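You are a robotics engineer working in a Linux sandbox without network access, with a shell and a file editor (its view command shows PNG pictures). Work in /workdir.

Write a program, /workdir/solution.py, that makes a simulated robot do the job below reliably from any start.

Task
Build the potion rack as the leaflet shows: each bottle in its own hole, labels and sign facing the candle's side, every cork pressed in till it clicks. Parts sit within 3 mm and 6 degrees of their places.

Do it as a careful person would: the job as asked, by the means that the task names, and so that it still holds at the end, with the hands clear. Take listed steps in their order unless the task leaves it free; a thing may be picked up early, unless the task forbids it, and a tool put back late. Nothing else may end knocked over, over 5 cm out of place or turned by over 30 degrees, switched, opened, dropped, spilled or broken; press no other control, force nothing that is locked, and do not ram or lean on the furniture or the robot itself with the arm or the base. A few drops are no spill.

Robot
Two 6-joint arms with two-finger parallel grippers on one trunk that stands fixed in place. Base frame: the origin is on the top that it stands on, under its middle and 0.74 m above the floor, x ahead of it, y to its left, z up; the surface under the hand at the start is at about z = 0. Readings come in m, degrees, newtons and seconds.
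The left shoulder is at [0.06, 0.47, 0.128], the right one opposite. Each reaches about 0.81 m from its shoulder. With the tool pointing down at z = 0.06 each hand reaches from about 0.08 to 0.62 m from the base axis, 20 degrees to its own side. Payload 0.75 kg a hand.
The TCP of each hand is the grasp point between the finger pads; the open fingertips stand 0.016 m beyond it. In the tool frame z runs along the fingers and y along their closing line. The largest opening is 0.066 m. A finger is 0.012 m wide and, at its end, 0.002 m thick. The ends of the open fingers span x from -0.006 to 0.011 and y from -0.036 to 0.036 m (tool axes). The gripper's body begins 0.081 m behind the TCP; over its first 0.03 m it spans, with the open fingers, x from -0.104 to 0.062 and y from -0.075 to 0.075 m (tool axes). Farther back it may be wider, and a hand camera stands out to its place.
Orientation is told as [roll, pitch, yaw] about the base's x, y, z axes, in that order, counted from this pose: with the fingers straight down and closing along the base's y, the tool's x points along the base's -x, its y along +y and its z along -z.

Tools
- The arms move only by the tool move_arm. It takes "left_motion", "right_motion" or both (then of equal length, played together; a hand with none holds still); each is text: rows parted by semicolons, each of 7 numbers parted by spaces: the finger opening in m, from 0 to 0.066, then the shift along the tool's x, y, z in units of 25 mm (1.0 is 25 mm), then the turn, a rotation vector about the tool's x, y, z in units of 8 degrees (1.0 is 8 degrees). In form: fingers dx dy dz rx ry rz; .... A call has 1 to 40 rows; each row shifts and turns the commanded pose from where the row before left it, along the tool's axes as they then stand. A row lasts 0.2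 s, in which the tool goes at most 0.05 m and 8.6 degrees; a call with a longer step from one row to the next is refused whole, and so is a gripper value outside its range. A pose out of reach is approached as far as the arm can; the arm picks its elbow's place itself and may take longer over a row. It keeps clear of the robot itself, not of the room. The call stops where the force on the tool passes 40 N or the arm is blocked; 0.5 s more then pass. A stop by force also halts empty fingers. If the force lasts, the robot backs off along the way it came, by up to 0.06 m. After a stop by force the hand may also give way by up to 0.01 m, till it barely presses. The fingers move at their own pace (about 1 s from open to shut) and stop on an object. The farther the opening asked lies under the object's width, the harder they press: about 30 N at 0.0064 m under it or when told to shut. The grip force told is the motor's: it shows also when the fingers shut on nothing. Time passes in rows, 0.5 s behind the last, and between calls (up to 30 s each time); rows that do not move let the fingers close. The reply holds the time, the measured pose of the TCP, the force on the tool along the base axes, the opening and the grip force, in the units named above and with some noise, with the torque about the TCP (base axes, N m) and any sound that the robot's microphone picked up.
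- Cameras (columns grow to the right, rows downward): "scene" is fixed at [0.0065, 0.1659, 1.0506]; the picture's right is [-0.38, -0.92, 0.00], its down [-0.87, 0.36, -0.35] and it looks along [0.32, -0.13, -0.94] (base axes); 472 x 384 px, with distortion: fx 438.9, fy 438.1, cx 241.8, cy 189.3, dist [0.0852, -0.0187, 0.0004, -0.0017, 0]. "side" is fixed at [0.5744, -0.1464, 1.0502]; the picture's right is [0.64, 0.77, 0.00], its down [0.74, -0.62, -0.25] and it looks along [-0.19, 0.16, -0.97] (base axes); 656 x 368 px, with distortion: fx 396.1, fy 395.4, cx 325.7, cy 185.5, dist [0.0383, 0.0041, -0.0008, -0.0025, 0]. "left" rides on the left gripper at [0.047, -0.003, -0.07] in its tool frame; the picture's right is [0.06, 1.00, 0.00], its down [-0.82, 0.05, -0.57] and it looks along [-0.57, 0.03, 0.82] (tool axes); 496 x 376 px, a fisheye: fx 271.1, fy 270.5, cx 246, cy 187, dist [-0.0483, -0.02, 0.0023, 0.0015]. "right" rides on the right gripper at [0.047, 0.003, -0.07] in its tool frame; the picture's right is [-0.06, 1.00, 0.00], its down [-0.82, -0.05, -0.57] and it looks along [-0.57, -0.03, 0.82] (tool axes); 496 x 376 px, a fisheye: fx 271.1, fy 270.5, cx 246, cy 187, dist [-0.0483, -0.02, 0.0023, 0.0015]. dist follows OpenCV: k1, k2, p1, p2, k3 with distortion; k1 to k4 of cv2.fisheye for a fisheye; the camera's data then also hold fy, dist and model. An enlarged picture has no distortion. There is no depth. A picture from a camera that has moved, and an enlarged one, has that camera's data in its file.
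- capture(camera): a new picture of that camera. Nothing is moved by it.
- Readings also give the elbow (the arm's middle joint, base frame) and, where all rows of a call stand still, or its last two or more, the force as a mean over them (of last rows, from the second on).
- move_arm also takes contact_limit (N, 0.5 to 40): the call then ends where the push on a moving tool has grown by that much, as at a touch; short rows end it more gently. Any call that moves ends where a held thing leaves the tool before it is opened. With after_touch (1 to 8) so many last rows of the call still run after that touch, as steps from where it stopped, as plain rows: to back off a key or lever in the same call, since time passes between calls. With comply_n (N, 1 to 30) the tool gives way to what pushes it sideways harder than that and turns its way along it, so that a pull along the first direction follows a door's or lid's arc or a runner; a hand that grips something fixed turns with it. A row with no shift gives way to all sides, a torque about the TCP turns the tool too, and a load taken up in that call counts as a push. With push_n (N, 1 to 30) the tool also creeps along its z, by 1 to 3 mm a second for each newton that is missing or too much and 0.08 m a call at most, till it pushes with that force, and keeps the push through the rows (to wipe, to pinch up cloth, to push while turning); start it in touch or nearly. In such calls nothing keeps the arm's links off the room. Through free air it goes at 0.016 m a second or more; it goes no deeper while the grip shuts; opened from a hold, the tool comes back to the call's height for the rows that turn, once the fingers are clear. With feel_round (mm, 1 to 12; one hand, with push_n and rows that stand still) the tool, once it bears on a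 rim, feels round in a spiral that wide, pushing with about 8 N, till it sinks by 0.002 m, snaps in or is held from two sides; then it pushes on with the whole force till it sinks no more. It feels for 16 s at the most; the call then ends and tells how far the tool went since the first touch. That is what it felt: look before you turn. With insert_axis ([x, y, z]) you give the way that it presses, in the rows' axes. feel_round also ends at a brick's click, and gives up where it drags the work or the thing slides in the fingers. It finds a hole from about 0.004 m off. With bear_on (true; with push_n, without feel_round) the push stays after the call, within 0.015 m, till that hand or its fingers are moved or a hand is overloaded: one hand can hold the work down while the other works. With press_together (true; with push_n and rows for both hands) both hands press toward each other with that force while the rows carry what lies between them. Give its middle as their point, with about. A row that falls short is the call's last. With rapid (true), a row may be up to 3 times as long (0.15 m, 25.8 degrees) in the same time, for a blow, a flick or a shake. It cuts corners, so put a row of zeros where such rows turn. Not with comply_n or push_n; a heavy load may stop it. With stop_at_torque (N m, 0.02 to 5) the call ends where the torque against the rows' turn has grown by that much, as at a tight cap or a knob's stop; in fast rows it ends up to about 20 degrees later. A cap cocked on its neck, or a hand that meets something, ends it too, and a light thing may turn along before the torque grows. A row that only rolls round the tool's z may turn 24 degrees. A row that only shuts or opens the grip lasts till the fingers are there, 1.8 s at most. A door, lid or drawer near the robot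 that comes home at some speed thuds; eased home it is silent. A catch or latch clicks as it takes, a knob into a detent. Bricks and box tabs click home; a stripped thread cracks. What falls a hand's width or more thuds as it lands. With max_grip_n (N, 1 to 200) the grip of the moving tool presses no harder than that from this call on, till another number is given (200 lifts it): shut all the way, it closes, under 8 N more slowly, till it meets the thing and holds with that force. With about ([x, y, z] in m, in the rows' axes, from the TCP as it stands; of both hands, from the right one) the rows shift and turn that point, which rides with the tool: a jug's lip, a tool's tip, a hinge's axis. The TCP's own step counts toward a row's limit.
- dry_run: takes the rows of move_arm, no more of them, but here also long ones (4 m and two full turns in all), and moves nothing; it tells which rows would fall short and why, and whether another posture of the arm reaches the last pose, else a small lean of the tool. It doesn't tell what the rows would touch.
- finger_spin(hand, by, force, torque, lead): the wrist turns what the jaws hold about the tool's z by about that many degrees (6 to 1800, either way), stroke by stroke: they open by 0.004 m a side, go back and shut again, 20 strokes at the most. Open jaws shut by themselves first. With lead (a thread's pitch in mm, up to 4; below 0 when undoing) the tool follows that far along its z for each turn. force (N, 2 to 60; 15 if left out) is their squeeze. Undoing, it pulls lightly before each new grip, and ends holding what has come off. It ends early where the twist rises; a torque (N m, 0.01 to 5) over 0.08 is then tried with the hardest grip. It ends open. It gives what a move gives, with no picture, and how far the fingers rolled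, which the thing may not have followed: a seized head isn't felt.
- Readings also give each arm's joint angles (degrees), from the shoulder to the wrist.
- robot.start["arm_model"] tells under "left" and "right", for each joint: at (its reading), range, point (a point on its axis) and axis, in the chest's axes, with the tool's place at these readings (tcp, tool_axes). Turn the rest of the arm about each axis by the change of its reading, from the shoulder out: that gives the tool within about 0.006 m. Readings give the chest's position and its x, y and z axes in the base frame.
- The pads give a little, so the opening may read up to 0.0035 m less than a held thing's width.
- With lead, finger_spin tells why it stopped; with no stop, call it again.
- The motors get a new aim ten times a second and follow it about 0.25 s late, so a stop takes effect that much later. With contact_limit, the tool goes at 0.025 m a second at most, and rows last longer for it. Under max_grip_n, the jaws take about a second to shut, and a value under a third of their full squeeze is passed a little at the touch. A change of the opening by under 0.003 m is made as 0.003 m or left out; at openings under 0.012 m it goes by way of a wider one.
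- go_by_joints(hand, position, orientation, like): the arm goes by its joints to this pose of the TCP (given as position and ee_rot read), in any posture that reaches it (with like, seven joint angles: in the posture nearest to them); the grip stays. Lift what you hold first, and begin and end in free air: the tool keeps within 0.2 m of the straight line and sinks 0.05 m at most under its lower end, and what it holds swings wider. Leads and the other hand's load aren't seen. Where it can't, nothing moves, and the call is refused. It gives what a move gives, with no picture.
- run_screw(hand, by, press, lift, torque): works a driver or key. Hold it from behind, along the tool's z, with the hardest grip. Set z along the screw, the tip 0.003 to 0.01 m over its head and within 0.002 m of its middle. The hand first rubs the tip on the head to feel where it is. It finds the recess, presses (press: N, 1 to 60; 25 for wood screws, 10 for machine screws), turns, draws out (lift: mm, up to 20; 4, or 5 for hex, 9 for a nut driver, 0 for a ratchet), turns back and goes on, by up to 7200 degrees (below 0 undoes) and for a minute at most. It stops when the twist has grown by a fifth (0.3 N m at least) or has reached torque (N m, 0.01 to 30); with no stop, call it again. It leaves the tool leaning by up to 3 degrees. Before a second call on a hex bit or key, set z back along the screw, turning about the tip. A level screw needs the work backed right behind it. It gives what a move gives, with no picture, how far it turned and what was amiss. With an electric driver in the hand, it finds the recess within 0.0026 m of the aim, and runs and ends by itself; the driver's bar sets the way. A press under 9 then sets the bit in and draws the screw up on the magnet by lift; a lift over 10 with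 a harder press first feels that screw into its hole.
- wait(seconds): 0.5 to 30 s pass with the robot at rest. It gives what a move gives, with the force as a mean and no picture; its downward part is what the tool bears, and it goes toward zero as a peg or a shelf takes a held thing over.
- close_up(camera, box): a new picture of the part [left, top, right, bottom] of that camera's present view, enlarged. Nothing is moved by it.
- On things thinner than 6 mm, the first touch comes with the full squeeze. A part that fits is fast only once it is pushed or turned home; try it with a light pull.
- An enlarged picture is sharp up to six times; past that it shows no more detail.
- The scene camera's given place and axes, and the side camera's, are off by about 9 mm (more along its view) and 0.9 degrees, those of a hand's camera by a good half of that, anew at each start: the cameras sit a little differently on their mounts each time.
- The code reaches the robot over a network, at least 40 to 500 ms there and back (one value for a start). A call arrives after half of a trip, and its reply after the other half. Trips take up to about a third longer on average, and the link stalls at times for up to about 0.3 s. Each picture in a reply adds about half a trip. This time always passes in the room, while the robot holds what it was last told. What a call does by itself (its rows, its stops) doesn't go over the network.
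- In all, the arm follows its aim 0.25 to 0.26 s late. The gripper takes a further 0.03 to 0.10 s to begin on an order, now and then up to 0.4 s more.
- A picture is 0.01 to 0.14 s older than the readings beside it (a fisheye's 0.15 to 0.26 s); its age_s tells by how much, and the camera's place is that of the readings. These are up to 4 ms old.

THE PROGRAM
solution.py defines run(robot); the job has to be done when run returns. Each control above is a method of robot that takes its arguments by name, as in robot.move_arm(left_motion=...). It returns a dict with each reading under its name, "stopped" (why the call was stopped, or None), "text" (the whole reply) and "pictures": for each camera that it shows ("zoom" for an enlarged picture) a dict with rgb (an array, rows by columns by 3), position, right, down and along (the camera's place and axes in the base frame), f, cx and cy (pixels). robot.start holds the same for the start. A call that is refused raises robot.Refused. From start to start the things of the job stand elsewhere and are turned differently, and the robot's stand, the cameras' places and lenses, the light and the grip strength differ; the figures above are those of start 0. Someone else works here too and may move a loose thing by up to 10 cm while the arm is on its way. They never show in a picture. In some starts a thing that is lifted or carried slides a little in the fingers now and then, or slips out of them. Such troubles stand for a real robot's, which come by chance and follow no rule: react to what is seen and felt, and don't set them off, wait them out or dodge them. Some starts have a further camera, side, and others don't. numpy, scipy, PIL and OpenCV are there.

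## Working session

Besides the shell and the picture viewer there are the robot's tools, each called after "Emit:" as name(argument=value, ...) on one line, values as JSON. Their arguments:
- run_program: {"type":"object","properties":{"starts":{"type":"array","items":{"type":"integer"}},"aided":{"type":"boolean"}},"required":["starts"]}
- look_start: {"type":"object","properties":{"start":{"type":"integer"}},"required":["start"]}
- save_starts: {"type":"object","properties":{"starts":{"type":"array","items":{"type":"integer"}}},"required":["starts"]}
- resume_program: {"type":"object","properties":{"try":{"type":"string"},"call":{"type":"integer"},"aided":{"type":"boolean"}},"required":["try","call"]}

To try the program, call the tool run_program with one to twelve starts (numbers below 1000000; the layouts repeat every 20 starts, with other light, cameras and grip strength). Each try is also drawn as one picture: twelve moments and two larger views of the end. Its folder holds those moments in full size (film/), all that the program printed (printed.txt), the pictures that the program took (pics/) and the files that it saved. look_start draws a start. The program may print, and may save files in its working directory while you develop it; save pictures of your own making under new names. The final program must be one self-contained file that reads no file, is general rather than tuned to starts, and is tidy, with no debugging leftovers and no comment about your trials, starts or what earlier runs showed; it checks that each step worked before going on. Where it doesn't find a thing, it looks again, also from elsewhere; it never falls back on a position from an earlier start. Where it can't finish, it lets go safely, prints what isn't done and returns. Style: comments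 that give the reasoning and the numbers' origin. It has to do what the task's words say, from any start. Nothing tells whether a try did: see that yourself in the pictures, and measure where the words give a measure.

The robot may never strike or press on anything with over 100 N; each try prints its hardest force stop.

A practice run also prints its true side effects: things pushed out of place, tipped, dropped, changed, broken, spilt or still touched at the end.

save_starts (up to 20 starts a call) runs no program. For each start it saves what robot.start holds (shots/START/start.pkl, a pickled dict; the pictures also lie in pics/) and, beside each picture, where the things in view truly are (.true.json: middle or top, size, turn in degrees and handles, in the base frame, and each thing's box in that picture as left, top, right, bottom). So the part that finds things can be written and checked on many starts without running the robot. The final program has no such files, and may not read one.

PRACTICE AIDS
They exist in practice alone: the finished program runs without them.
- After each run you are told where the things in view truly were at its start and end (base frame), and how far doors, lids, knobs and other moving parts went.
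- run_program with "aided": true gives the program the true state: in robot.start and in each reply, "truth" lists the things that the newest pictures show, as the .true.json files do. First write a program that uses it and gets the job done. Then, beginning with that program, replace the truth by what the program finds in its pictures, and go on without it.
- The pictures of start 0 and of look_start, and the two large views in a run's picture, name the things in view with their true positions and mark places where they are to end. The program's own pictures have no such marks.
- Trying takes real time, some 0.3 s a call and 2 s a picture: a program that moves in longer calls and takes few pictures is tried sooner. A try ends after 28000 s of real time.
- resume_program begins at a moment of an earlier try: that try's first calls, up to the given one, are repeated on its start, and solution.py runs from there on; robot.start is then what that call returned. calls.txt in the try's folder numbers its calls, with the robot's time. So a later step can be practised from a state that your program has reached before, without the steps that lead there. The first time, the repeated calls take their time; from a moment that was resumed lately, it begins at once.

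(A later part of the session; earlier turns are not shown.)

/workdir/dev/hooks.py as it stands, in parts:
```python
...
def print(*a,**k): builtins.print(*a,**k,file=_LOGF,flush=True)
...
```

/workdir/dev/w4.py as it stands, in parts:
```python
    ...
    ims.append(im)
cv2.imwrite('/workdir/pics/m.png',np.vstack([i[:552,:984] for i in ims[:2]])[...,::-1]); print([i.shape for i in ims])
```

View /workdir/pics/leaf.png

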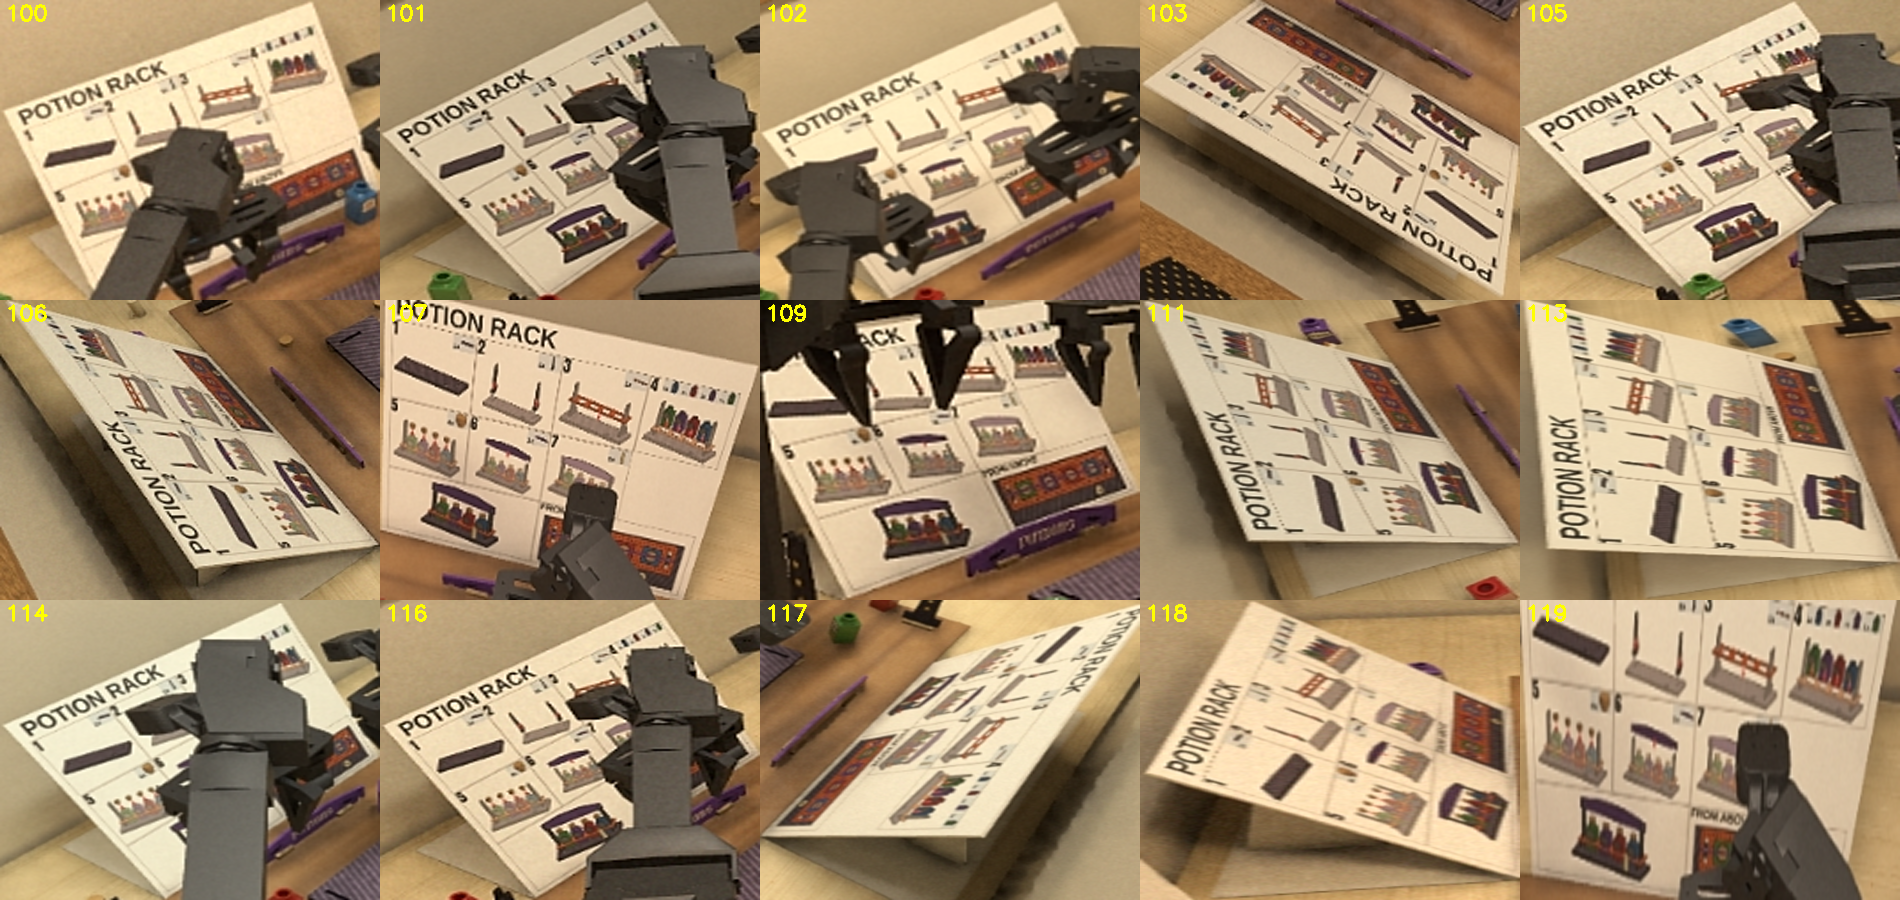

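Emit:
run_program(starts=[200,201,202,203,204,205,206,207,208,209,210,211], aided=false)

```text
start 200: the program ran to its end; ended at 1493 s after 971 calls; force stops 0; side effects: none; picture: runs/092_start200/film.png
truly, at the start (base frame, m): rack end middle [0.46, 0.275, 0.069], turned -90.0 degrees; rack end middle [0.46, -0.305, 0.069], turned -90.0 degrees; holed shelf middle [0.237, -0.015, 0.018], turned -90.0 degrees; potion bottle middle [0.574, 0.299, 0.033], turned -45.0 degrees; potion bottle middle [0.211, -0.394, 0.033], turned -139.0 degrees; potion bottle middle [0.264, 0.26, 0.041], turned 153.0 degrees; potion bottle middle [0.486, -0.163, 0.041], turned -86.0 degrees; potions sign middle [0.47, -0.015, 0.027], turned -90.0 degrees; resin candle middle [0.563, -0.291, 0.03], turned 22.0 degrees; cork stopper middle [0.171, -0.088, 0.01], turned 13.0 degrees; cork stopper middle [0.219, -0.275, 0.018], turned 14.0 degrees; cork stopper middle [0.374, 0.2, 0.018], turned 121.0 degrees; cork stopper middle [0.305, -0.228, 0.018], turned 58.0 degrees; potion rack plinth middle [0.335, -0.015, 0.015], turned -90.0 degrees; potion project board middle [0.355, -0.015, 0.008], turned -90.0 degrees; potion leaflet middle [0.616, -0.015, 0.133], turned -90.0 degrees
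truly, at the end (base frame, m): rack end middle [0.347, 0.082, 0.074], turned -90.0 degrees; rack end middle [0.347, -0.112, 0.074], turned -90.0 degrees; holed shelf middle [0.347, -0.015, 0.041], turned -90.0 degrees; potion bottle middle [0.348, 0.054, 0.054], turned -90.0 degrees; potion bottle middle [0.347, 0.008, 0.054], turned -90.0 degrees; potion bottle middle [0.346, -0.039, 0.054], turned -90.0 degrees; potion bottle middle [0.346, -0.085, 0.054], turned -90.0 degrees; potions sign middle [0.347, -0.015, 0.132], turned -90.0 degrees; resin candle middle [0.306, -0.076, 0.042], turned 7.0 degrees; cork stopper middle [0.347, 0.008, 0.089], turned -119.0 degrees; cork stopper middle [0.346, -0.085, 0.089], turned -16.0 degrees; cork stopper middle [0.348, 0.054, 0.089], turned 1.0 degrees; cork stopper middle [0.346, -0.039, 0.089], turned -12.0 degrees; purple t-shirt middle [0.333, 0.479, 0.032], its own corners (two of the hem, then the upper outer ends) [[0.254, 0.475, 0.001], [0.326, 0.483, 0.001], [0.382, 0.381, 0.001], [0.278, 0.556, 0.001]], the middle of its top edge [0.417, 0.457, 0.005], 20% lying open; cotton napkin middle [0.354, -0.488, 0.023], its own corners [[0.36, -0.498, 0.001], [0.314, -0.585, 0.001], [0.379, -0.514, 0.001], [0.401, -0.366, 0.001]], 21% lying open; potion rack plinth middle [0.335, -0.015, 0.015], turned -90.0 degrees

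start 201: the program ran to its end; ended at 1857 s after 1125 calls; force stops 0; side effects: none; picture: runs/092_start201/film.png
truly, at the start (base frame, m): rack end middle [0.46, 0.275, 0.069], turned -90.0 degrees; rack end middle [0.46, -0.305, 0.069], turned -90.0 degrees; holed shelf middle [0.237, -0.015, 0.018], turned -90.0 degrees; potion bottle middle [0.599, 0.247, 0.033], turned 117.0 degrees; potion bottle middle [0.357, -0.336, 0.041], turned 55.0 degrees; potion bottle middle [0.471, 0.232, 0.041], turned -99.0 degrees; potion bottle middle [0.109, -0.122, 0.033], turned -124.0 degrees; potions sign middle [0.47, -0.015, 0.027], turned -90.0 degrees; resin candle middle [0.46, -0.378, 0.008], turned -179.0 degrees; cork stopper middle [0.166, -0.018, 0.01], turned -148.0 degrees; cork stopper middle [0.454, -0.268, 0.018], turned -97.0 degrees; cork stopper middle [0.285, 0.156, 0.018], turned -116.0 degrees; cork stopper middle [0.437, -0.094, 0.018], turned 68.0 degrees; potion rack plinth middle [0.335, -0.015, 0.015], turned -90.0 degrees; potion project board middle [0.355, -0.015, 0.008], turned -90.0 degrees; potion leaflet middle [0.616, -0.015, 0.133], turned -90.0 degrees
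truly, at the end (base frame, m): rack end middle [0.347, 0.082, 0.074], turned -90.0 degrees; rack end middle [0.347, -0.112, 0.074], turned -90.0 degrees; holed shelf middle [0.348, -0.015, 0.041], turned -90.0 degrees; potion bottle middle [0.348, 0.054, 0.054], turned -90.0 degrees; potion bottle middle [0.348, 0.008, 0.054], turned -90.0 degrees; potion bottle middle [0.347, -0.038, 0.054], turned -90.0 degrees; potion bottle middle [0.347, -0.084, 0.054], turned -90.0 degrees; potions sign middle [0.347, -0.015, 0.132], turned -90.0 degrees; resin candle middle [0.306, -0.077, 0.042], turned -167.0 degrees; cork stopper middle [0.348, 0.008, 0.089], turned 106.0 degrees; cork stopper middle [0.347, -0.084, 0.089], turned -90.0 degrees; cork stopper middle [0.348, 0.054, 0.089], turned 168.0 degrees; cork stopper middle [0.347, -0.038, 0.089], turned 80.0 degrees; purple t-shirt middle [0.333, 0.479, 0.032], its own corners (two of the hem, then the upper outer ends) [[0.254, 0.475, 0.001], [0.326, 0.483, 0.001], [0.382, 0.381, 0.001], [0.278, 0.556, 0.001]], the middle of its top edge [0.417, 0.457, 0.005], 20% lying open; cotton napkin middle [0.354, -0.488, 0.023], its own corners [[0.36, -0.498, 0.001], [0.314, -0.584, 0.001], [0.379, -0.514, 0.001], [0.401, -0.366, 0.001]], 21% lying open; potion rack plinth middle [0.335, -0.015, 0.015], turned -90.0 degrees
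Trying anew: the cork of the blue bottle does not go in

start 202: the program ran to its end; ended at 1510 s after 868 calls; force stops 0; side effects: none; picture: runs/092_start202/film.png
truly, at the start (base frame, m): rack end middle [0.41, 0.225, 0.069], turned -90.0 degrees; rack end middle [0.41, -0.355, 0.069], turned -90.0 degrees; holed shelf middle [0.187, -0.065, 0.018], turned -90.0 degrees; potion bottle middle [0.545, 0.264, 0.033], turned 115.0 degrees; potion bottle middle [0.277, -0.384, 0.041], turned -90.0 degrees; potion bottle middle [0.407, 0.13, 0.041], turned -55.0 degrees; potion bottle middle [0.092, -0.14, 0.033], turned -40.0 degrees; potions sign middle [0.42, -0.065, 0.027], turned -90.0 degrees; resin candle middle [0.343, -0.345, 0.038], turned -7.0 degrees; cork stopper middle [0.205, 0.262, 0.018], turned -107.0 degrees; cork stopper middle [0.444, -0.321, 0.018], turned 57.0 degrees; cork stopper middle [0.255, 0.087, 0.018], turned 158.0 degrees; cork stopper middle [0.353, -0.188, 0.018], turned -80.0 degrees; potion rack plinth middle [0.285, -0.065, 0.015], turned -90.0 degrees; potion project board middle [0.305, -0.065, 0.008], turned -90.0 degrees; potion leaflet middle [0.566, -0.065, 0.133], turned -90.0 degrees
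truly, at the end (base frame, m): rack end middle [0.297, 0.032, 0.074], turned -90.0 degrees; rack end middle [0.297, -0.162, 0.074], turned -90.0 degrees; holed shelf middle [0.297, -0.065, 0.041], turned -90.0 degrees; potion bottle middle [0.297, 0.005, 0.054], turned -90.0 degrees; potion bottle middle [0.297, -0.041, 0.054], turned -90.0 degrees; potion bottle middle [0.296, -0.087, 0.054], turned -90.0 degrees; potion bottle middle [0.296, -0.134, 0.054], turned -90.0 degrees; potions sign middle [0.297, -0.065, 0.132], turned -90.0 degrees; resin candle middle [0.256, -0.127, 0.042], turned 8.0 degrees; cork stopper middle [0.297, 0.005, 0.089], turned -167.0 degrees; cork stopper middle [0.296, -0.134, 0.089], turned 77.0 degrees; cork stopper middle [0.297, -0.041, 0.089], turned 162.0 degrees; cork stopper middle [0.296, -0.087, 0.089], turned 88.0 degrees; purple t-shirt middle [0.283, 0.429, 0.032], its own corners (two of the hem, then the upper outer ends) [[0.204, 0.425, 0.001], [0.276, 0.433, 0.001], [0.332, 0.331, 0.001], [0.228, 0.506, 0.001]], the middle of its top edge [0.367, 0.407, 0.005], 20% lying open; cotton napkin middle [0.304, -0.538, 0.023], its own corners [[0.31, -0.548, 0.001], [0.264, -0.634, 0.001], [0.329, -0.564, 0.001], [0.351, -0.416, 0.001]], 21% lying open; potion rack plinth middle [0.285, -0.065, 0.015], turned -90.0 degrees

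start 203: the program ran to its end; ended at 1439 s after 976 calls; force stops 0; side effects: none; picture: runs/092_start203/film.png
truly, at the start (base frame, m): rack end middle [0.46, 0.275, 0.069], turned -90.0 degrees; rack end middle [0.46, -0.305, 0.069], turned -90.0 degrees; holed shelf middle [0.237, -0.015, 0.018], turned -90.0 degrees; potion bottle middle [0.591, 0.251, 0.033], turned 141.0 degrees; potion bottle middle [0.316, -0.231, 0.041], turned -61.0 degrees; potion bottle middle [0.58, 0.322, 0.033], turned 30.0 degrees; potion bottle middle [0.512, -0.405, 0.033], turned -102.0 degrees; potions sign middle [0.47, -0.015, 0.027], turned -90.0 degrees; resin candle middle [0.469, -0.185, 0.038], turned 45.0 degrees; cork stopper middle [0.421, 0.191, 0.018], turned -19.0 degrees; cork stopper middle [0.394, -0.287, 0.018], turned -171.0 degrees; cork stopper middle [0.105, 0.049, 0.01], turned -32.0 degrees; cork stopper middle [0.421, -0.083, 0.018], turned -57.0 degrees; potion rack plinth middle [0.335, -0.015, 0.015], turned -90.0 degrees; potion project board middle [0.355, -0.015, 0.008], turned -90.0 degrees; potion leaflet middle [0.616, -0.015, 0.133], turned -90.0 degrees
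truly, at the end (base frame, m): rack end middle [0.346, 0.082, 0.074], turned -90.0 degrees; rack end middle [0.347, -0.112, 0.074], turned -90.0 degrees; holed shelf middle [0.347, -0.015, 0.041], turned -90.0 degrees; potion bottle middle [0.346, 0.054, 0.054], turned -90.0 degrees; potion bottle middle [0.347, 0.008, 0.054], turned -90.0 degrees; potion bottle middle [0.347, -0.038, 0.054], turned -90.0 degrees; potion bottle middle [0.347, -0.083, 0.054], turned -90.0 degrees; potions sign middle [0.347, -0.015, 0.132], turned -90.0 degrees; resin candle middle [0.306, -0.077, 0.042], turned -3.0 degrees; cork stopper middle [0.346, 0.054, 0.089], turned -134.0 degrees; cork stopper middle [0.347, -0.083, 0.089], turned 74.0 degrees; cork stopper middle [0.347, 0.008, 0.089], turned 104.0 degrees; cork stopper middle [0.347, -0.038, 0.089], turned -104.0 degrees; purple t-shirt middle [0.333, 0.479, 0.032], its own corners (two of the hem, then the upper outer ends) [[0.254, 0.475, 0.001], [0.326, 0.483, 0.001], [0.382, 0.381, 0.001], [0.278, 0.556, 0.001]], the middle of its top edge [0.417, 0.457, 0.005], 20% lying open; cotton napkin middle [0.354, -0.488, 0.023], its own corners [[0.36, -0.498, 0.001], [0.314, -0.584, 0.001], [0.379, -0.514, 0.001], [0.401, -0.366, 0.001]], 21% lying open; potion rack plinth middle [0.335, -0.015, 0.015], turned -90.0 degrees

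start 204: the program ran to its end; ended at 1610 s after 915 calls; force stops 0; side effects: none; picture: runs/092_start204/film.png
truly, at the start (base frame, m): rack end middle [0.46, 0.225, 0.069], turned -90.0 degrees; rack end middle [0.46, -0.355, 0.069], turned -90.0 degrees; holed shelf middle [0.237, -0.065, 0.018], turned -90.0 degrees; potion bottle middle [0.236, 0.254, 0.041], turned -106.0 degrees; potion bottle middle [0.295, -0.388, 0.041], turned -85.0 degrees; potion bottle middle [0.314, 0.29, 0.036], turned 29.0 degrees; potion bottle middle [0.231, -0.435, 0.015], turned -136.0 degrees; potions sign middle [0.47, -0.065, 0.027], turned -90.0 degrees; resin candle middle [0.339, -0.305, 0.038], turned 24.0 degrees; cork stopper middle [0.419, 0.298, 0.01], turned 130.0 degrees; cork stopper middle [0.398, -0.366, 0.018], turned 96.0 degrees; cork stopper middle [0.572, 0.226, 0.01], turned 41.0 degrees; cork stopper middle [0.334, -0.223, 0.018], turned -139.0 degrees; potion rack plinth middle [0.335, -0.065, 0.015], turned -90.0 degrees; potion project board middle [0.355, -0.065, 0.008], turned -90.0 degrees; potion leaflet middle [0.616, -0.065, 0.133], turned -90.0 degrees
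truly, at the end (base frame, m): rack end middle [0.346, 0.031, 0.074], turned -90.0 degrees; rack end middle [0.347, -0.163, 0.074], turned -90.0 degrees; holed shelf middle [0.347, -0.066, 0.041], turned -90.0 degrees; potion bottle middle [0.346, 0.003, 0.054], turned -90.0 degrees; potion bottle middle [0.347, -0.043, 0.054], turned -90.0 degrees; potion bottle middle [0.346, -0.089, 0.054], turned -90.0 degrees; potion bottle middle [0.346, -0.135, 0.054], turned -89.0 degrees; potions sign middle [0.347, -0.065, 0.132], turned -90.0 degrees; resin candle middle [0.306, -0.127, 0.042], turned 10.0 degrees; cork stopper middle [0.346, 0.003, 0.089], turned 41.0 degrees; cork stopper middle [0.346, -0.135, 0.089], turned 128.0 degrees; cork stopper middle [0.347, -0.043, 0.089], turned 10.0 degrees; cork stopper middle [0.346, -0.089, 0.089], turned 148.0 degrees; purple t-shirt middle [0.333, 0.429, 0.032], its own corners (two of the hem, then the upper outer ends) [[0.254, 0.425, 0.001], [0.326, 0.433, 0.001], [0.382, 0.331, 0.001], [0.278, 0.506, 0.001]], the middle of its top edge [0.417, 0.407, 0.005], 20% lying open; cotton napkin middle [0.354, -0.538, 0.023], its own corners [[0.36, -0.548, 0.001], [0.314, -0.635, 0.001], [0.379, -0.564, 0.001], [0.401, -0.416, 0.001]], 21% lying open; potion rack plinth middle [0.334, -0.065, 0.015], turned -90.0 degrees

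start 205: the program ran to its end; ended at 1979 s after 1172 calls; force stops 0; side effects: none; picture: runs/092_start205/film.png
truly, at the start (base frame, m): rack end middle [0.46, 0.275, 0.069], turned -90.0 degrees; rack end middle [0.46, -0.305, 0.069], turned -90.0 degrees; holed shelf middle [0.237, -0.015, 0.018], turned -90.0 degrees; potion bottle middle [0.489, 0.204, 0.041], turned -100.0 degrees; potion bottle middle [0.155, -0.353, 0.015], turned 108.0 degrees; potion bottle middle [0.276, 0.282, 0.041], turned -104.0 degrees; potion bottle middle [0.414, -0.147, 0.041], turned 101.0 degrees; potions sign middle [0.47, -0.015, 0.027], turned -90.0 degrees; resin candle middle [0.405, -0.27, 0.038], turned -135.0 degrees; cork stopper middle [0.149, -0.09, 0.01], turned 67.0 degrees; cork stopper middle [0.577, -0.267, 0.01], turned 175.0 degrees; cork stopper middle [0.512, 0.309, 0.018], turned 172.0 degrees; cork stopper middle [0.519, -0.262, 0.018], turned -136.0 degrees; potion rack plinth middle [0.335, -0.015, 0.015], turned -90.0 degrees; potion project board middle [0.355, -0.015, 0.008], turned -90.0 degrees; potion leaflet middle [0.616, -0.015, 0.133], turned -90.0 degrees
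truly, at the end (base frame, m): rack end middle [0.347, 0.082, 0.074], turned -90.0 degrees; rack end middle [0.347, -0.112, 0.074], turned -90.0 degrees; holed shelf middle [0.347, -0.016, 0.041], turned -90.0 degrees; potion bottle middle [0.347, 0.053, 0.054], turned -90.0 degrees; potion bottle middle [0.347, 0.007, 0.054], turned -90.0 degrees; potion bottle middle [0.346, -0.039, 0.054], turned -90.0 degrees; potion bottle middle [0.347, -0.085, 0.054], turned -90.0 degrees; potions sign middle [0.347, -0.015, 0.132], turned -90.0 degrees; resin candle middle [0.306, -0.077, 0.042], turned -167.0 degrees; cork stopper middle [0.347, 0.007, 0.089], turned -19.0 degrees; cork stopper middle [0.347, -0.085, 0.089], turned -139.0 degrees; cork stopper middle [0.347, 0.053, 0.089], turned -135.0 degrees; cork stopper middle [0.346, -0.039, 0.089], turned -165.0 degrees; purple t-shirt middle [0.333, 0.479, 0.032], its own corners (two of the hem, then the upper outer ends) [[0.254, 0.475, 0.001], [0.326, 0.483, 0.001], [0.382, 0.381, 0.001], [0.278, 0.556, 0.001]], the middle of its top edge [0.417, 0.457, 0.005], 20% lying open; cotton napkin middle [0.354, -0.488, 0.023], its own corners [[0.36, -0.498, 0.001], [0.314, -0.584, 0.001], [0.379, -0.514, 0.001], [0.401, -0.366, 0.001]], 21% lying open; potion rack plinth middle [0.335, -0.015, 0.015], turned -90.0 degrees
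Trying anew: the cork of the green bottle does not go in
Trying anew: the fingers missed the sign

start 206: the program ran to its end; ended at 1562 s after 1048 calls; force stops 0; side effects: none; picture: runs/092_start206/film.png
truly, at the start (base frame, m): rack end middle [0.46, 0.275, 0.069], turned -90.0 degrees; rack end middle [0.46, -0.305, 0.069], turned -90.0 degrees; holed shelf middle [0.237, -0.015, 0.018], turned -90.0 degrees; potion bottle middle [0.144, 0.225, 0.015], turned 76.0 degrees; potion bottle middle [0.587, -0.27, 0.033], turned 95.0 degrees; potion bottle middle [0.495, 0.233, 0.041], turned -138.0 degrees; potion bottle middle [0.258, -0.31, 0.041], turned 91.0 degrees; potions sign middle [0.47, -0.015, 0.027], turned -90.0 degrees; resin candle middle [0.553, -0.368, 0.03], turned 77.0 degrees; cork stopper middle [0.352, 0.24, 0.018], turned 25.0 degrees; cork stopper middle [0.423, -0.163, 0.018], turned -66.0 degrees; cork stopper middle [0.402, 0.234, 0.018], turned 116.0 degrees; cork stopper middle [0.268, -0.148, 0.018], turned 73.0 degrees; potion rack plinth middle [0.335, -0.015, 0.015], turned -90.0 degrees; potion project board middle [0.355, -0.015, 0.008], turned -90.0 degrees; purple t-shirt middle [0.333, 0.479, 0.032], its own corners (two of the hem, then the upper outer ends) [[0.254, 0.475, 0.001], [0.326, 0.483, 0.001], [0.382, 0.381, 0.001], [0.278, 0.556, 0.001]], the middle of its top edge [0.417, 0.457, 0.005], 20% lying open
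truly, at the end (base frame, m): rack end middle [0.347, 0.082, 0.074], turned -90.0 degrees; rack end middle [0.346, -0.112, 0.074], turned -90.0 degrees; holed shelf middle [0.346, -0.015, 0.041], turned -90.0 degrees; potion bottle middle [0.346, 0.054, 0.054], turned -90.0 degrees; potion bottle middle [0.346, 0.008, 0.054], turned -90.0 degrees; potion bottle middle [0.346, -0.038, 0.054], turned -90.0 degrees; potion bottle middle [0.345, -0.083, 0.054], turned -90.0 degrees; potions sign middle [0.346, -0.015, 0.132], turned -90.0 degrees; resin candle middle [0.306, -0.077, 0.042], turned 73.0 degrees; cork stopper middle [0.346, 0.054, 0.089], turned 135.0 degrees; cork stopper middle [0.345, -0.083, 0.089], turned -48.0 degrees; cork stopper middle [0.346, 0.008, 0.089], turned 47.0 degrees; cork stopper middle [0.346, -0.038, 0.089], turned 74.0 degrees; purple t-shirt middle [0.333, 0.479, 0.032], its own corners (two of the hem, then the upper outer ends) [[0.254, 0.475, 0.001], [0.326, 0.483, 0.001], [0.382, 0.381, 0.001], [0.278, 0.556, 0.001]], the middle of its top edge [0.417, 0.457, 0.005], 20% lying open; cotton napkin middle [0.354, -0.488, 0.023], its own corners [[0.36, -0.498, 0.001], [0.314, -0.584, 0.001], [0.379, -0.514, 0.001], [0.401, -0.366, 0.001]], 21% lying open; potion rack plinth middle [0.334, -0.015, 0.015], turned -90.0 degrees
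Trying anew: the cork of the green bottle is not where it was

start 207: the program ran to its end; ended at 1417 s after 979 calls; force stops 0; side effects: none; picture: runs/092_start207/film.png
truly, at the start (base frame, m): rack end middle [0.46, 0.275, 0.069], turned -90.0 degrees; rack end middle [0.46, -0.305, 0.069], turned -90.0 degrees; holed shelf middle [0.237, -0.015, 0.018], turned -90.0 degrees; potion bottle middle [0.384, 0.239, 0.041], turned 141.0 degrees; potion bottle middle [0.285, -0.192, 0.041], turned 148.0 degrees; potion bottle middle [0.393, 0.16, 0.041], turned -156.0 degrees; potion bottle middle [0.394, -0.314, 0.041], turned -43.0 degrees; potions sign middle [0.47, -0.015, 0.027], turned -90.0 degrees; resin candle middle [0.269, -0.331, 0.038], turned 27.0 degrees; cork stopper middle [0.272, 0.133, 0.018], turned 15.0 degrees; cork stopper middle [0.406, -0.111, 0.018], turned 142.0 degrees; cork stopper middle [0.558, 0.299, 0.01], turned -95.0 degrees; cork stopper middle [0.125, -0.102, 0.01], turned -164.0 degrees; potion rack plinth middle [0.335, -0.015, 0.015], turned -90.0 degrees; potion project board middle [0.355, -0.015, 0.008], turned -90.0 degrees; potion leaflet middle [0.616, -0.015, 0.133], turned -90.0 degrees
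truly, at the end (base frame, m): rack end middle [0.346, 0.082, 0.074], turned -90.0 degrees; rack end middle [0.346, -0.113, 0.074], turned -90.0 degrees; holed shelf middle [0.346, -0.015, 0.041], turned -90.0 degrees; potion bottle middle [0.346, 0.053, 0.054], turned -90.0 degrees; potion bottle middle [0.347, 0.007, 0.054], turned -90.0 degrees; potion bottle middle [0.346, -0.039, 0.054], turned -90.0 degrees; potion bottle middle [0.346, -0.085, 0.054], turned -90.0 degrees; potions sign middle [0.346, -0.016, 0.132], turned -90.0 degrees; resin candle middle [0.305, -0.078, 0.042], turned -102.0 degrees; cork stopper middle [0.347, 0.007, 0.089], turned -4.0 degrees; cork stopper middle [0.346, -0.085, 0.089], turned 98.0 degrees; cork stopper middle [0.346, 0.053, 0.089], turned 165.0 degrees; cork stopper middle [0.346, -0.039, 0.089], turned 75.0 degrees; purple t-shirt middle [0.333, 0.479, 0.032], its own corners (two of the hem, then the upper outer ends) [[0.254, 0.475, 0.001], [0.326, 0.483, 0.001], [0.382, 0.381, 0.001], [0.278, 0.556, 0.001]], the middle of its top edge [0.417, 0.457, 0.005], 20% lying open; cotton napkin middle [0.354, -0.488, 0.023], its own corners [[0.36, -0.498, 0.001], [0.314, -0.584, 0.001], [0.379, -0.514, 0.001], [0.401, -0.366, 0.001]], 21% lying open; potion rack plinth middle [0.334, -0.015, 0.015], turned -90.0 degrees

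start 208: the program ran to its end; ended at 1337 s after 942 calls; force stops 0; side effects: none; picture: runs/092_start208/film.png
truly, at the start (base frame, m): rack end middle [0.46, 0.275, 0.069], turned -90.0 degrees; rack end middle [0.46, -0.305, 0.069], turned -90.0 degrees; holed shelf middle [0.237, -0.015, 0.018], turned -90.0 degrees; potion bottle middle [0.131, 0.251, 0.015], turned -8.0 degrees; potion bottle middle [0.244, -0.264, 0.041], turned -46.0 degrees; potion bottle middle [0.244, 0.147, 0.041], turned -79.0 degrees; potion bottle middle [0.351, -0.165, 0.041], turned 22.0 degrees; potions sign middle [0.47, -0.015, 0.027], turned -90.0 degrees; resin candle middle [0.194, -0.209, 0.038], turned -150.0 degrees; cork stopper middle [0.286, 0.375, 0.01], turned 28.0 degrees; cork stopper middle [0.307, -0.314, 0.018], turned -132.0 degrees; cork stopper middle [0.273, 0.252, 0.018], turned -153.0 degrees; cork stopper middle [0.484, -0.215, 0.018], turned -32.0 degrees; potion rack plinth middle [0.335, -0.015, 0.015], turned -90.0 degrees; potion project board middle [0.355, -0.015, 0.008], turned -90.0 degrees; purple t-shirt middle [0.333, 0.479, 0.032], its own corners (two of the hem, then the upper outer ends) [[0.254, 0.475, 0.001], [0.326, 0.483, 0.001], [0.382, 0.381, 0.001], [0.278, 0.556, 0.001]], the middle of its top edge [0.417, 0.457, 0.005], 20% lying open
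truly, at the end (base frame, m): rack end middle [0.347, 0.082, 0.074], turned -90.0 degrees; rack end middle [0.347, -0.112, 0.074], turned -90.0 degrees; holed shelf middle [0.346, -0.016, 0.041], turned -90.0 degrees; potion bottle middle [0.347, 0.053, 0.054], turned -90.0 degrees; potion bottle middle [0.347, 0.007, 0.054], turned -90.0 degrees; potion bottle middle [0.346, -0.039, 0.054], turned -90.0 degrees; potion bottle middle [0.347, -0.085, 0.054], turned -90.0 degrees; potions sign middle [0.347, -0.015, 0.132], turned -90.0 degrees; resin candle middle [0.306, -0.077, 0.042], turned 121.0 degrees; cork stopper middle [0.347, 0.053, 0.089], turned -75.0 degrees; cork stopper middle [0.347, -0.085, 0.089], turned -42.0 degrees; cork stopper middle [0.347, 0.007, 0.089], turned -66.0 degrees; cork stopper middle [0.346, -0.039, 0.089], turned -70.0 degrees; purple t-shirt middle [0.333, 0.479, 0.032], its own corners (two of the hem, then the upper outer ends) [[0.254, 0.475, 0.001], [0.326, 0.483, 0.001], [0.382, 0.381, 0.001], [0.278, 0.556, 0.001]], the middle of its top edge [0.417, 0.457, 0.005], 20% lying open; cotton napkin middle [0.354, -0.488, 0.023], its own corners [[0.36, -0.498, 0.001], [0.314, -0.585, 0.001], [0.379, -0.514, 0.001], [0.401, -0.366, 0.001]], 21% lying open; potion rack plinth middle [0.335, -0.015, 0.015], turned -90.0 degrees

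start 209: the program ran to its end; ended at 1342 s after 941 calls; force stops 0; side effects: none; picture: runs/092_start209/film.png
truly, at the start (base frame, m): rack end middle [0.41, 0.225, 0.069], turned -90.0 degrees; rack end middle [0.41, -0.355, 0.069], turned -90.0 degrees; holed shelf middle [0.187, -0.065, 0.018], turned -90.0 degrees; potion bottle middle [0.222, 0.12, 0.041], turned -90.0 degrees; potion bottle middle [0.331, -0.297, 0.041], turned -108.0 degrees; potion bottle middle [0.169, 0.121, 0.041], turned -37.0 degrees; potion bottle middle [0.096, -0.126, 0.033], turned 92.0 degrees; potions sign middle [0.42, -0.065, 0.027], turned -90.0 degrees; resin candle middle [0.402, -0.223, 0.038], turned 100.0 degrees; cork stopper middle [0.356, 0.239, 0.018], turned 136.0 degrees; cork stopper middle [0.313, -0.216, 0.018], turned -97.0 degrees; cork stopper middle [0.492, 0.304, 0.01], turned -16.0 degrees; cork stopper middle [0.346, -0.246, 0.018], turned 178.0 degrees; potion rack plinth middle [0.285, -0.065, 0.015], turned -90.0 degrees; potion project board middle [0.305, -0.065, 0.008], turned -90.0 degrees; potion leaflet middle [0.566, -0.065, 0.133], turned -90.0 degrees
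truly, at the end (base frame, m): rack end middle [0.297, 0.032, 0.074], turned -90.0 degrees; rack end middle [0.297, -0.162, 0.074], turned -90.0 degrees; holed shelf middle [0.297, -0.066, 0.041], turned -90.0 degrees; potion bottle middle [0.297, 0.003, 0.054], turned -90.0 degrees; potion bottle middle [0.297, -0.043, 0.054], turned -90.0 degrees; potion bottle middle [0.297, -0.089, 0.054], turned -90.0 degrees; potion bottle middle [0.297, -0.135, 0.054], turned -90.0 degrees; potions sign middle [0.297, -0.065, 0.132], turned -90.0 degrees; resin candle middle [0.256, -0.127, 0.042], turned 102.0 degrees; cork stopper middle [0.297, -0.043, 0.089], turned 31.0 degrees; cork stopper middle [0.297, -0.089, 0.089], turned 112.0 degrees; cork stopper middle [0.297, 0.003, 0.089], turned -120.0 degrees; cork stopper middle [0.297, -0.135, 0.089], turned 57.0 degrees; purple t-shirt middle [0.283, 0.429, 0.032], its own corners (two of the hem, then the upper outer ends) [[0.204, 0.425, 0.001], [0.276, 0.433, 0.001], [0.332, 0.331, 0.001], [0.228, 0.506, 0.001]], the middle of its top edge [0.367, 0.407, 0.005], 20% lying open; cotton napkin middle [0.304, -0.538, 0.023], its own corners [[0.31, -0.548, 0.001], [0.264, -0.635, 0.001], [0.329, -0.564, 0.001], [0.351, -0.416, 0.001]], 21% lying open; potion rack plinth middle [0.285, -0.065, 0.015], turned -90.0 degrees

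start 210: the program ran to its end; ended at 1406 s after 964 calls; force stops 0; side effects: none; picture: runs/092_start210/film.png
truly, at the start (base frame, m): rack end middle [0.46, 0.225, 0.069], turned -90.0 degrees; rack end middle [0.46, -0.355, 0.069], turned -90.0 degrees; holed shelf middle [0.237, -0.065, 0.018], turned -90.0 degrees; potion bottle middle [0.296, 0.201, 0.041], turned -64.0 degrees; potion bottle middle [0.448, -0.207, 0.041], turned -95.0 degrees; potion bottle middle [0.124, 0.034, 0.033], turned -78.0 degrees; potion bottle middle [0.384, -0.262, 0.041], turned -156.0 degrees; potions sign middle [0.47, -0.065, 0.027], turned -90.0 degrees; resin candle middle [0.343, -0.31, 0.038], turned 15.0 degrees; cork stopper middle [0.411, 0.11, 0.018], turned 31.0 degrees; cork stopper middle [0.389, -0.355, 0.018], turned 5.0 degrees; cork stopper middle [0.195, 0.113, 0.018], turned 99.0 degrees; cork stopper middle [0.17, -0.173, 0.01], turned -154.0 degrees; potion rack plinth middle [0.335, -0.065, 0.015], turned -90.0 degrees; potion project board middle [0.355, -0.065, 0.008], turned -90.0 degrees; potion leaflet middle [0.616, -0.065, 0.133], turned -90.0 degrees
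truly, at the end (base frame, m): rack end middle [0.346, 0.032, 0.074], turned -90.0 degrees; rack end middle [0.346, -0.162, 0.074], turned -90.0 degrees; holed shelf middle [0.346, -0.065, 0.041], turned -90.0 degrees; potion bottle middle [0.346, 0.004, 0.054], turned -90.0 degrees; potion bottle middle [0.346, -0.043, 0.054], turned -90.0 degrees; potion bottle middle [0.345, -0.088, 0.054], turned -90.0 degrees; potion bottle middle [0.345, -0.134, 0.054], turned -90.0 degrees; potions sign middle [0.346, -0.065, 0.132], turned -90.0 degrees; resin candle middle [0.305, -0.127, 0.042], turned -135.0 degrees; cork stopper middle [0.346, -0.043, 0.089], turned 14.0 degrees; cork stopper middle [0.345, -0.134, 0.089], turned 17.0 degrees; cork stopper middle [0.346, 0.004, 0.089], turned 157.0 degrees; cork stopper middle [0.345, -0.088, 0.089], turned 59.0 degrees; purple t-shirt middle [0.333, 0.429, 0.032], its own corners (two of the hem, then the upper outer ends) [[0.254, 0.425, 0.001], [0.326, 0.433, 0.001], [0.382, 0.331, 0.001], [0.278, 0.506, 0.001]], the middle of its top edge [0.417, 0.407, 0.005], 20% lying open; cotton napkin middle [0.354, -0.538, 0.023], its own corners [[0.36, -0.548, 0.001], [0.314, -0.634, 0.001], [0.379, -0.564, 0.001], [0.401, -0.416, 0.001]], 21% lying open; potion rack plinth middle [0.334, -0.065, 0.015], turned -90.0 degrees
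Trying anew: the cork of the blue bottle is not where it was

start 211: the program ran to its end; ended at 1922 s after 1183 calls; force stops 0; side effects: none; picture: runs/092_start211/film.png
truly, at the start (base frame, m): rack end middle [0.46, 0.275, 0.069], turned -90.0 degrees; rack end middle [0.46, -0.305, 0.069], turned -90.0 degrees; holed shelf middle [0.237, -0.015, 0.018], turned -90.0 degrees; potion bottle middle [0.284, 0.159, 0.041], turned 39.0 degrees; potion bottle middle [0.572, -0.32, 0.033], turned 175.0 degrees; potion bottle middle [0.567, 0.264, 0.033], turned 100.0 degrees; potion bottle middle [0.331, -0.252, 0.041], turned -105.0 degrees; potions sign middle [0.47, -0.015, 0.027], turned -90.0 degrees; resin candle middle [0.571, -0.266, 0.03], turned -133.0 degrees; cork stopper middle [0.419, 0.202, 0.018], turned -32.0 degrees; cork stopper middle [0.225, -0.283, 0.018], turned -40.0 degrees; cork stopper middle [0.17, 0.05, 0.01], turned 44.0 degrees; cork stopper middle [0.215, -0.178, 0.018], turned -36.0 degrees; potion rack plinth middle [0.335, -0.015, 0.015], turned -90.0 degrees; potion project board middle [0.355, -0.015, 0.008], turned -90.0 degrees; potion leaflet middle [0.616, -0.015, 0.133], turned -90.0 degrees
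truly, at the end (base frame, m): rack end middle [0.346, 0.083, 0.074], turned -90.0 degrees; rack end middle [0.347, -0.111, 0.074], turned -90.0 degrees; holed shelf middle [0.346, -0.014, 0.041], turned -90.0 degrees; potion bottle middle [0.345, 0.055, 0.054], turned -90.0 degrees; potion bottle middle [0.346, 0.009, 0.054], turned -90.0 degrees; potion bottle middle [0.346, -0.037, 0.054], turned -90.0 degrees; potion bottle middle [0.346, -0.083, 0.054], turned -90.0 degrees; potions sign middle [0.346, -0.014, 0.132], turned -90.0 degrees; resin candle middle [0.306, -0.077, 0.042], turned -180.0 degrees; cork stopper middle [0.345, 0.055, 0.089], turned -125.0 degrees; cork stopper middle [0.346, -0.083, 0.089], turned -72.0 degrees; cork stopper middle [0.346, 0.009, 0.089], turned 166.0 degrees; cork stopper middle [0.346, -0.037, 0.089], turned 172.0 degrees; purple t-shirt middle [0.333, 0.479, 0.032], its own corners (two of the hem, then the upper outer ends) [[0.254, 0.475, 0.001], [0.326, 0.483, 0.001], [0.382, 0.381, 0.001], [0.278, 0.556, 0.001]], the middle of its top edge [0.417, 0.457, 0.005], 20% lying open; cotton napkin middle [0.354, -0.488, 0.023], its own corners [[0.36, -0.498, 0.001], [0.314, -0.584, 0.001], [0.379, -0.514, 0.001], [0.401, -0.366, 0.001]], 21% lying open; potion rack plinth middle [0.334, -0.014, 0.015], turned -90.0 degrees
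Trying anew: the fingers missed the purple bottle
Trying anew: the fingers missed the sign
```

```bash
cd /workdir && ls runs/092_start200 runs/092_start200/film && python3 -c "
import cv2
for f in ['film.png']: print(cv2.imread('runs/092_start200/'+f).shape)"; cp solution.py final_092.py
```

```text
runs/092_start200:
calls.txt
film
film.png
pics
printed.txt
solution.py

runs/092_start200/film:
00_0s.png
01_38s.png
02_97s.png
03_150s.png
04_237s.png
05_373s.png
06_514s.png
07_791s.png
08_925s.png
09_1081s.png
10_1331s.png
11_1493s.png
(1000, 1280, 3)
```

View /workdir/runs/092_start205/film.png

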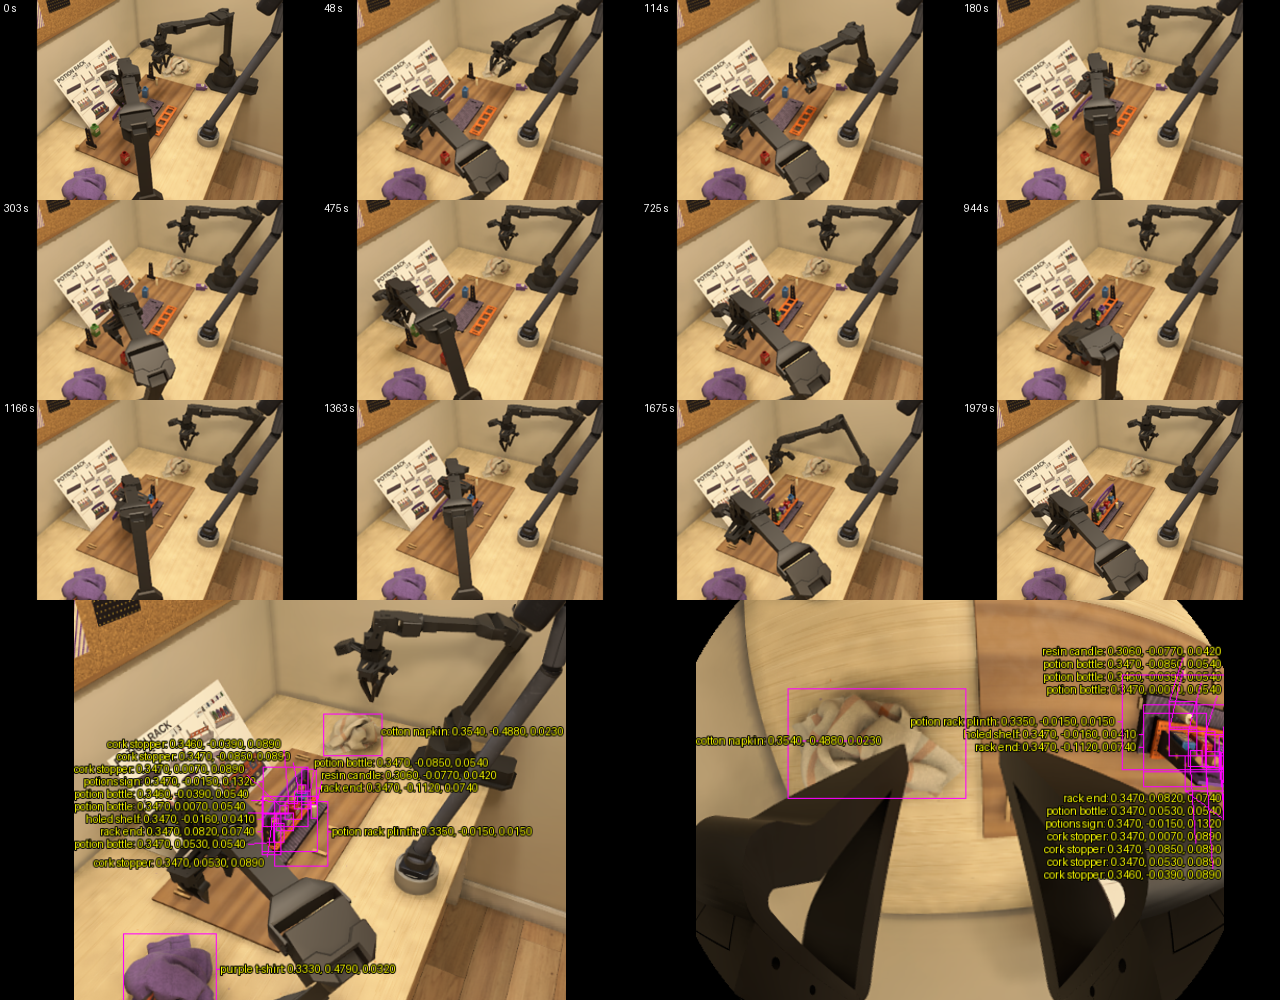

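```bash
cd /workdir && ls runs/092_start200/pics | tail -8; cat > dev/endm.py <<'E'
import sys,glob,cv2,numpy as np
ims=[]
for d in sorted(glob.glob('/workdir/runs/%s_start*'%sys.argv[1])):
    f=sorted(glob.glob(d+'/pics/*.png')+glob.glob(d+'/pics/*.jpg'),key=lambda p:int(p.split('/')[-1].split('_')[0]))[-1]
    im=cv2.imread(f); s=min(480/im.shape[1],400/im.shape[0]); im=cv2.resize(im,None,fx=s,fy=s,interpolation=cv2.INTER_AREA)
    c=np.zeros((400,480,3),'u1'); c[:im.shape[0],:im.shape[1]]=im; cv2.putText(c,d.split('start')[-1],(5,20),0,.7,(0,255,255),2); ims.append(c)
while len(ims)%4: ims.append(0*ims[0])
cv2.imwrite('/workdir/pics/m.png',np.vstack([np.hstack(ims[i:i+4]) for i in range(0,len(ims),4)]))
E
python3 dev/endm.py 092
```

```text
973_zoom.json
973_zoom.png
989_zoom.json
989_zoom.png
992_zoom.json
992_zoom.png
994_zoom.json
994_zoom.png
```

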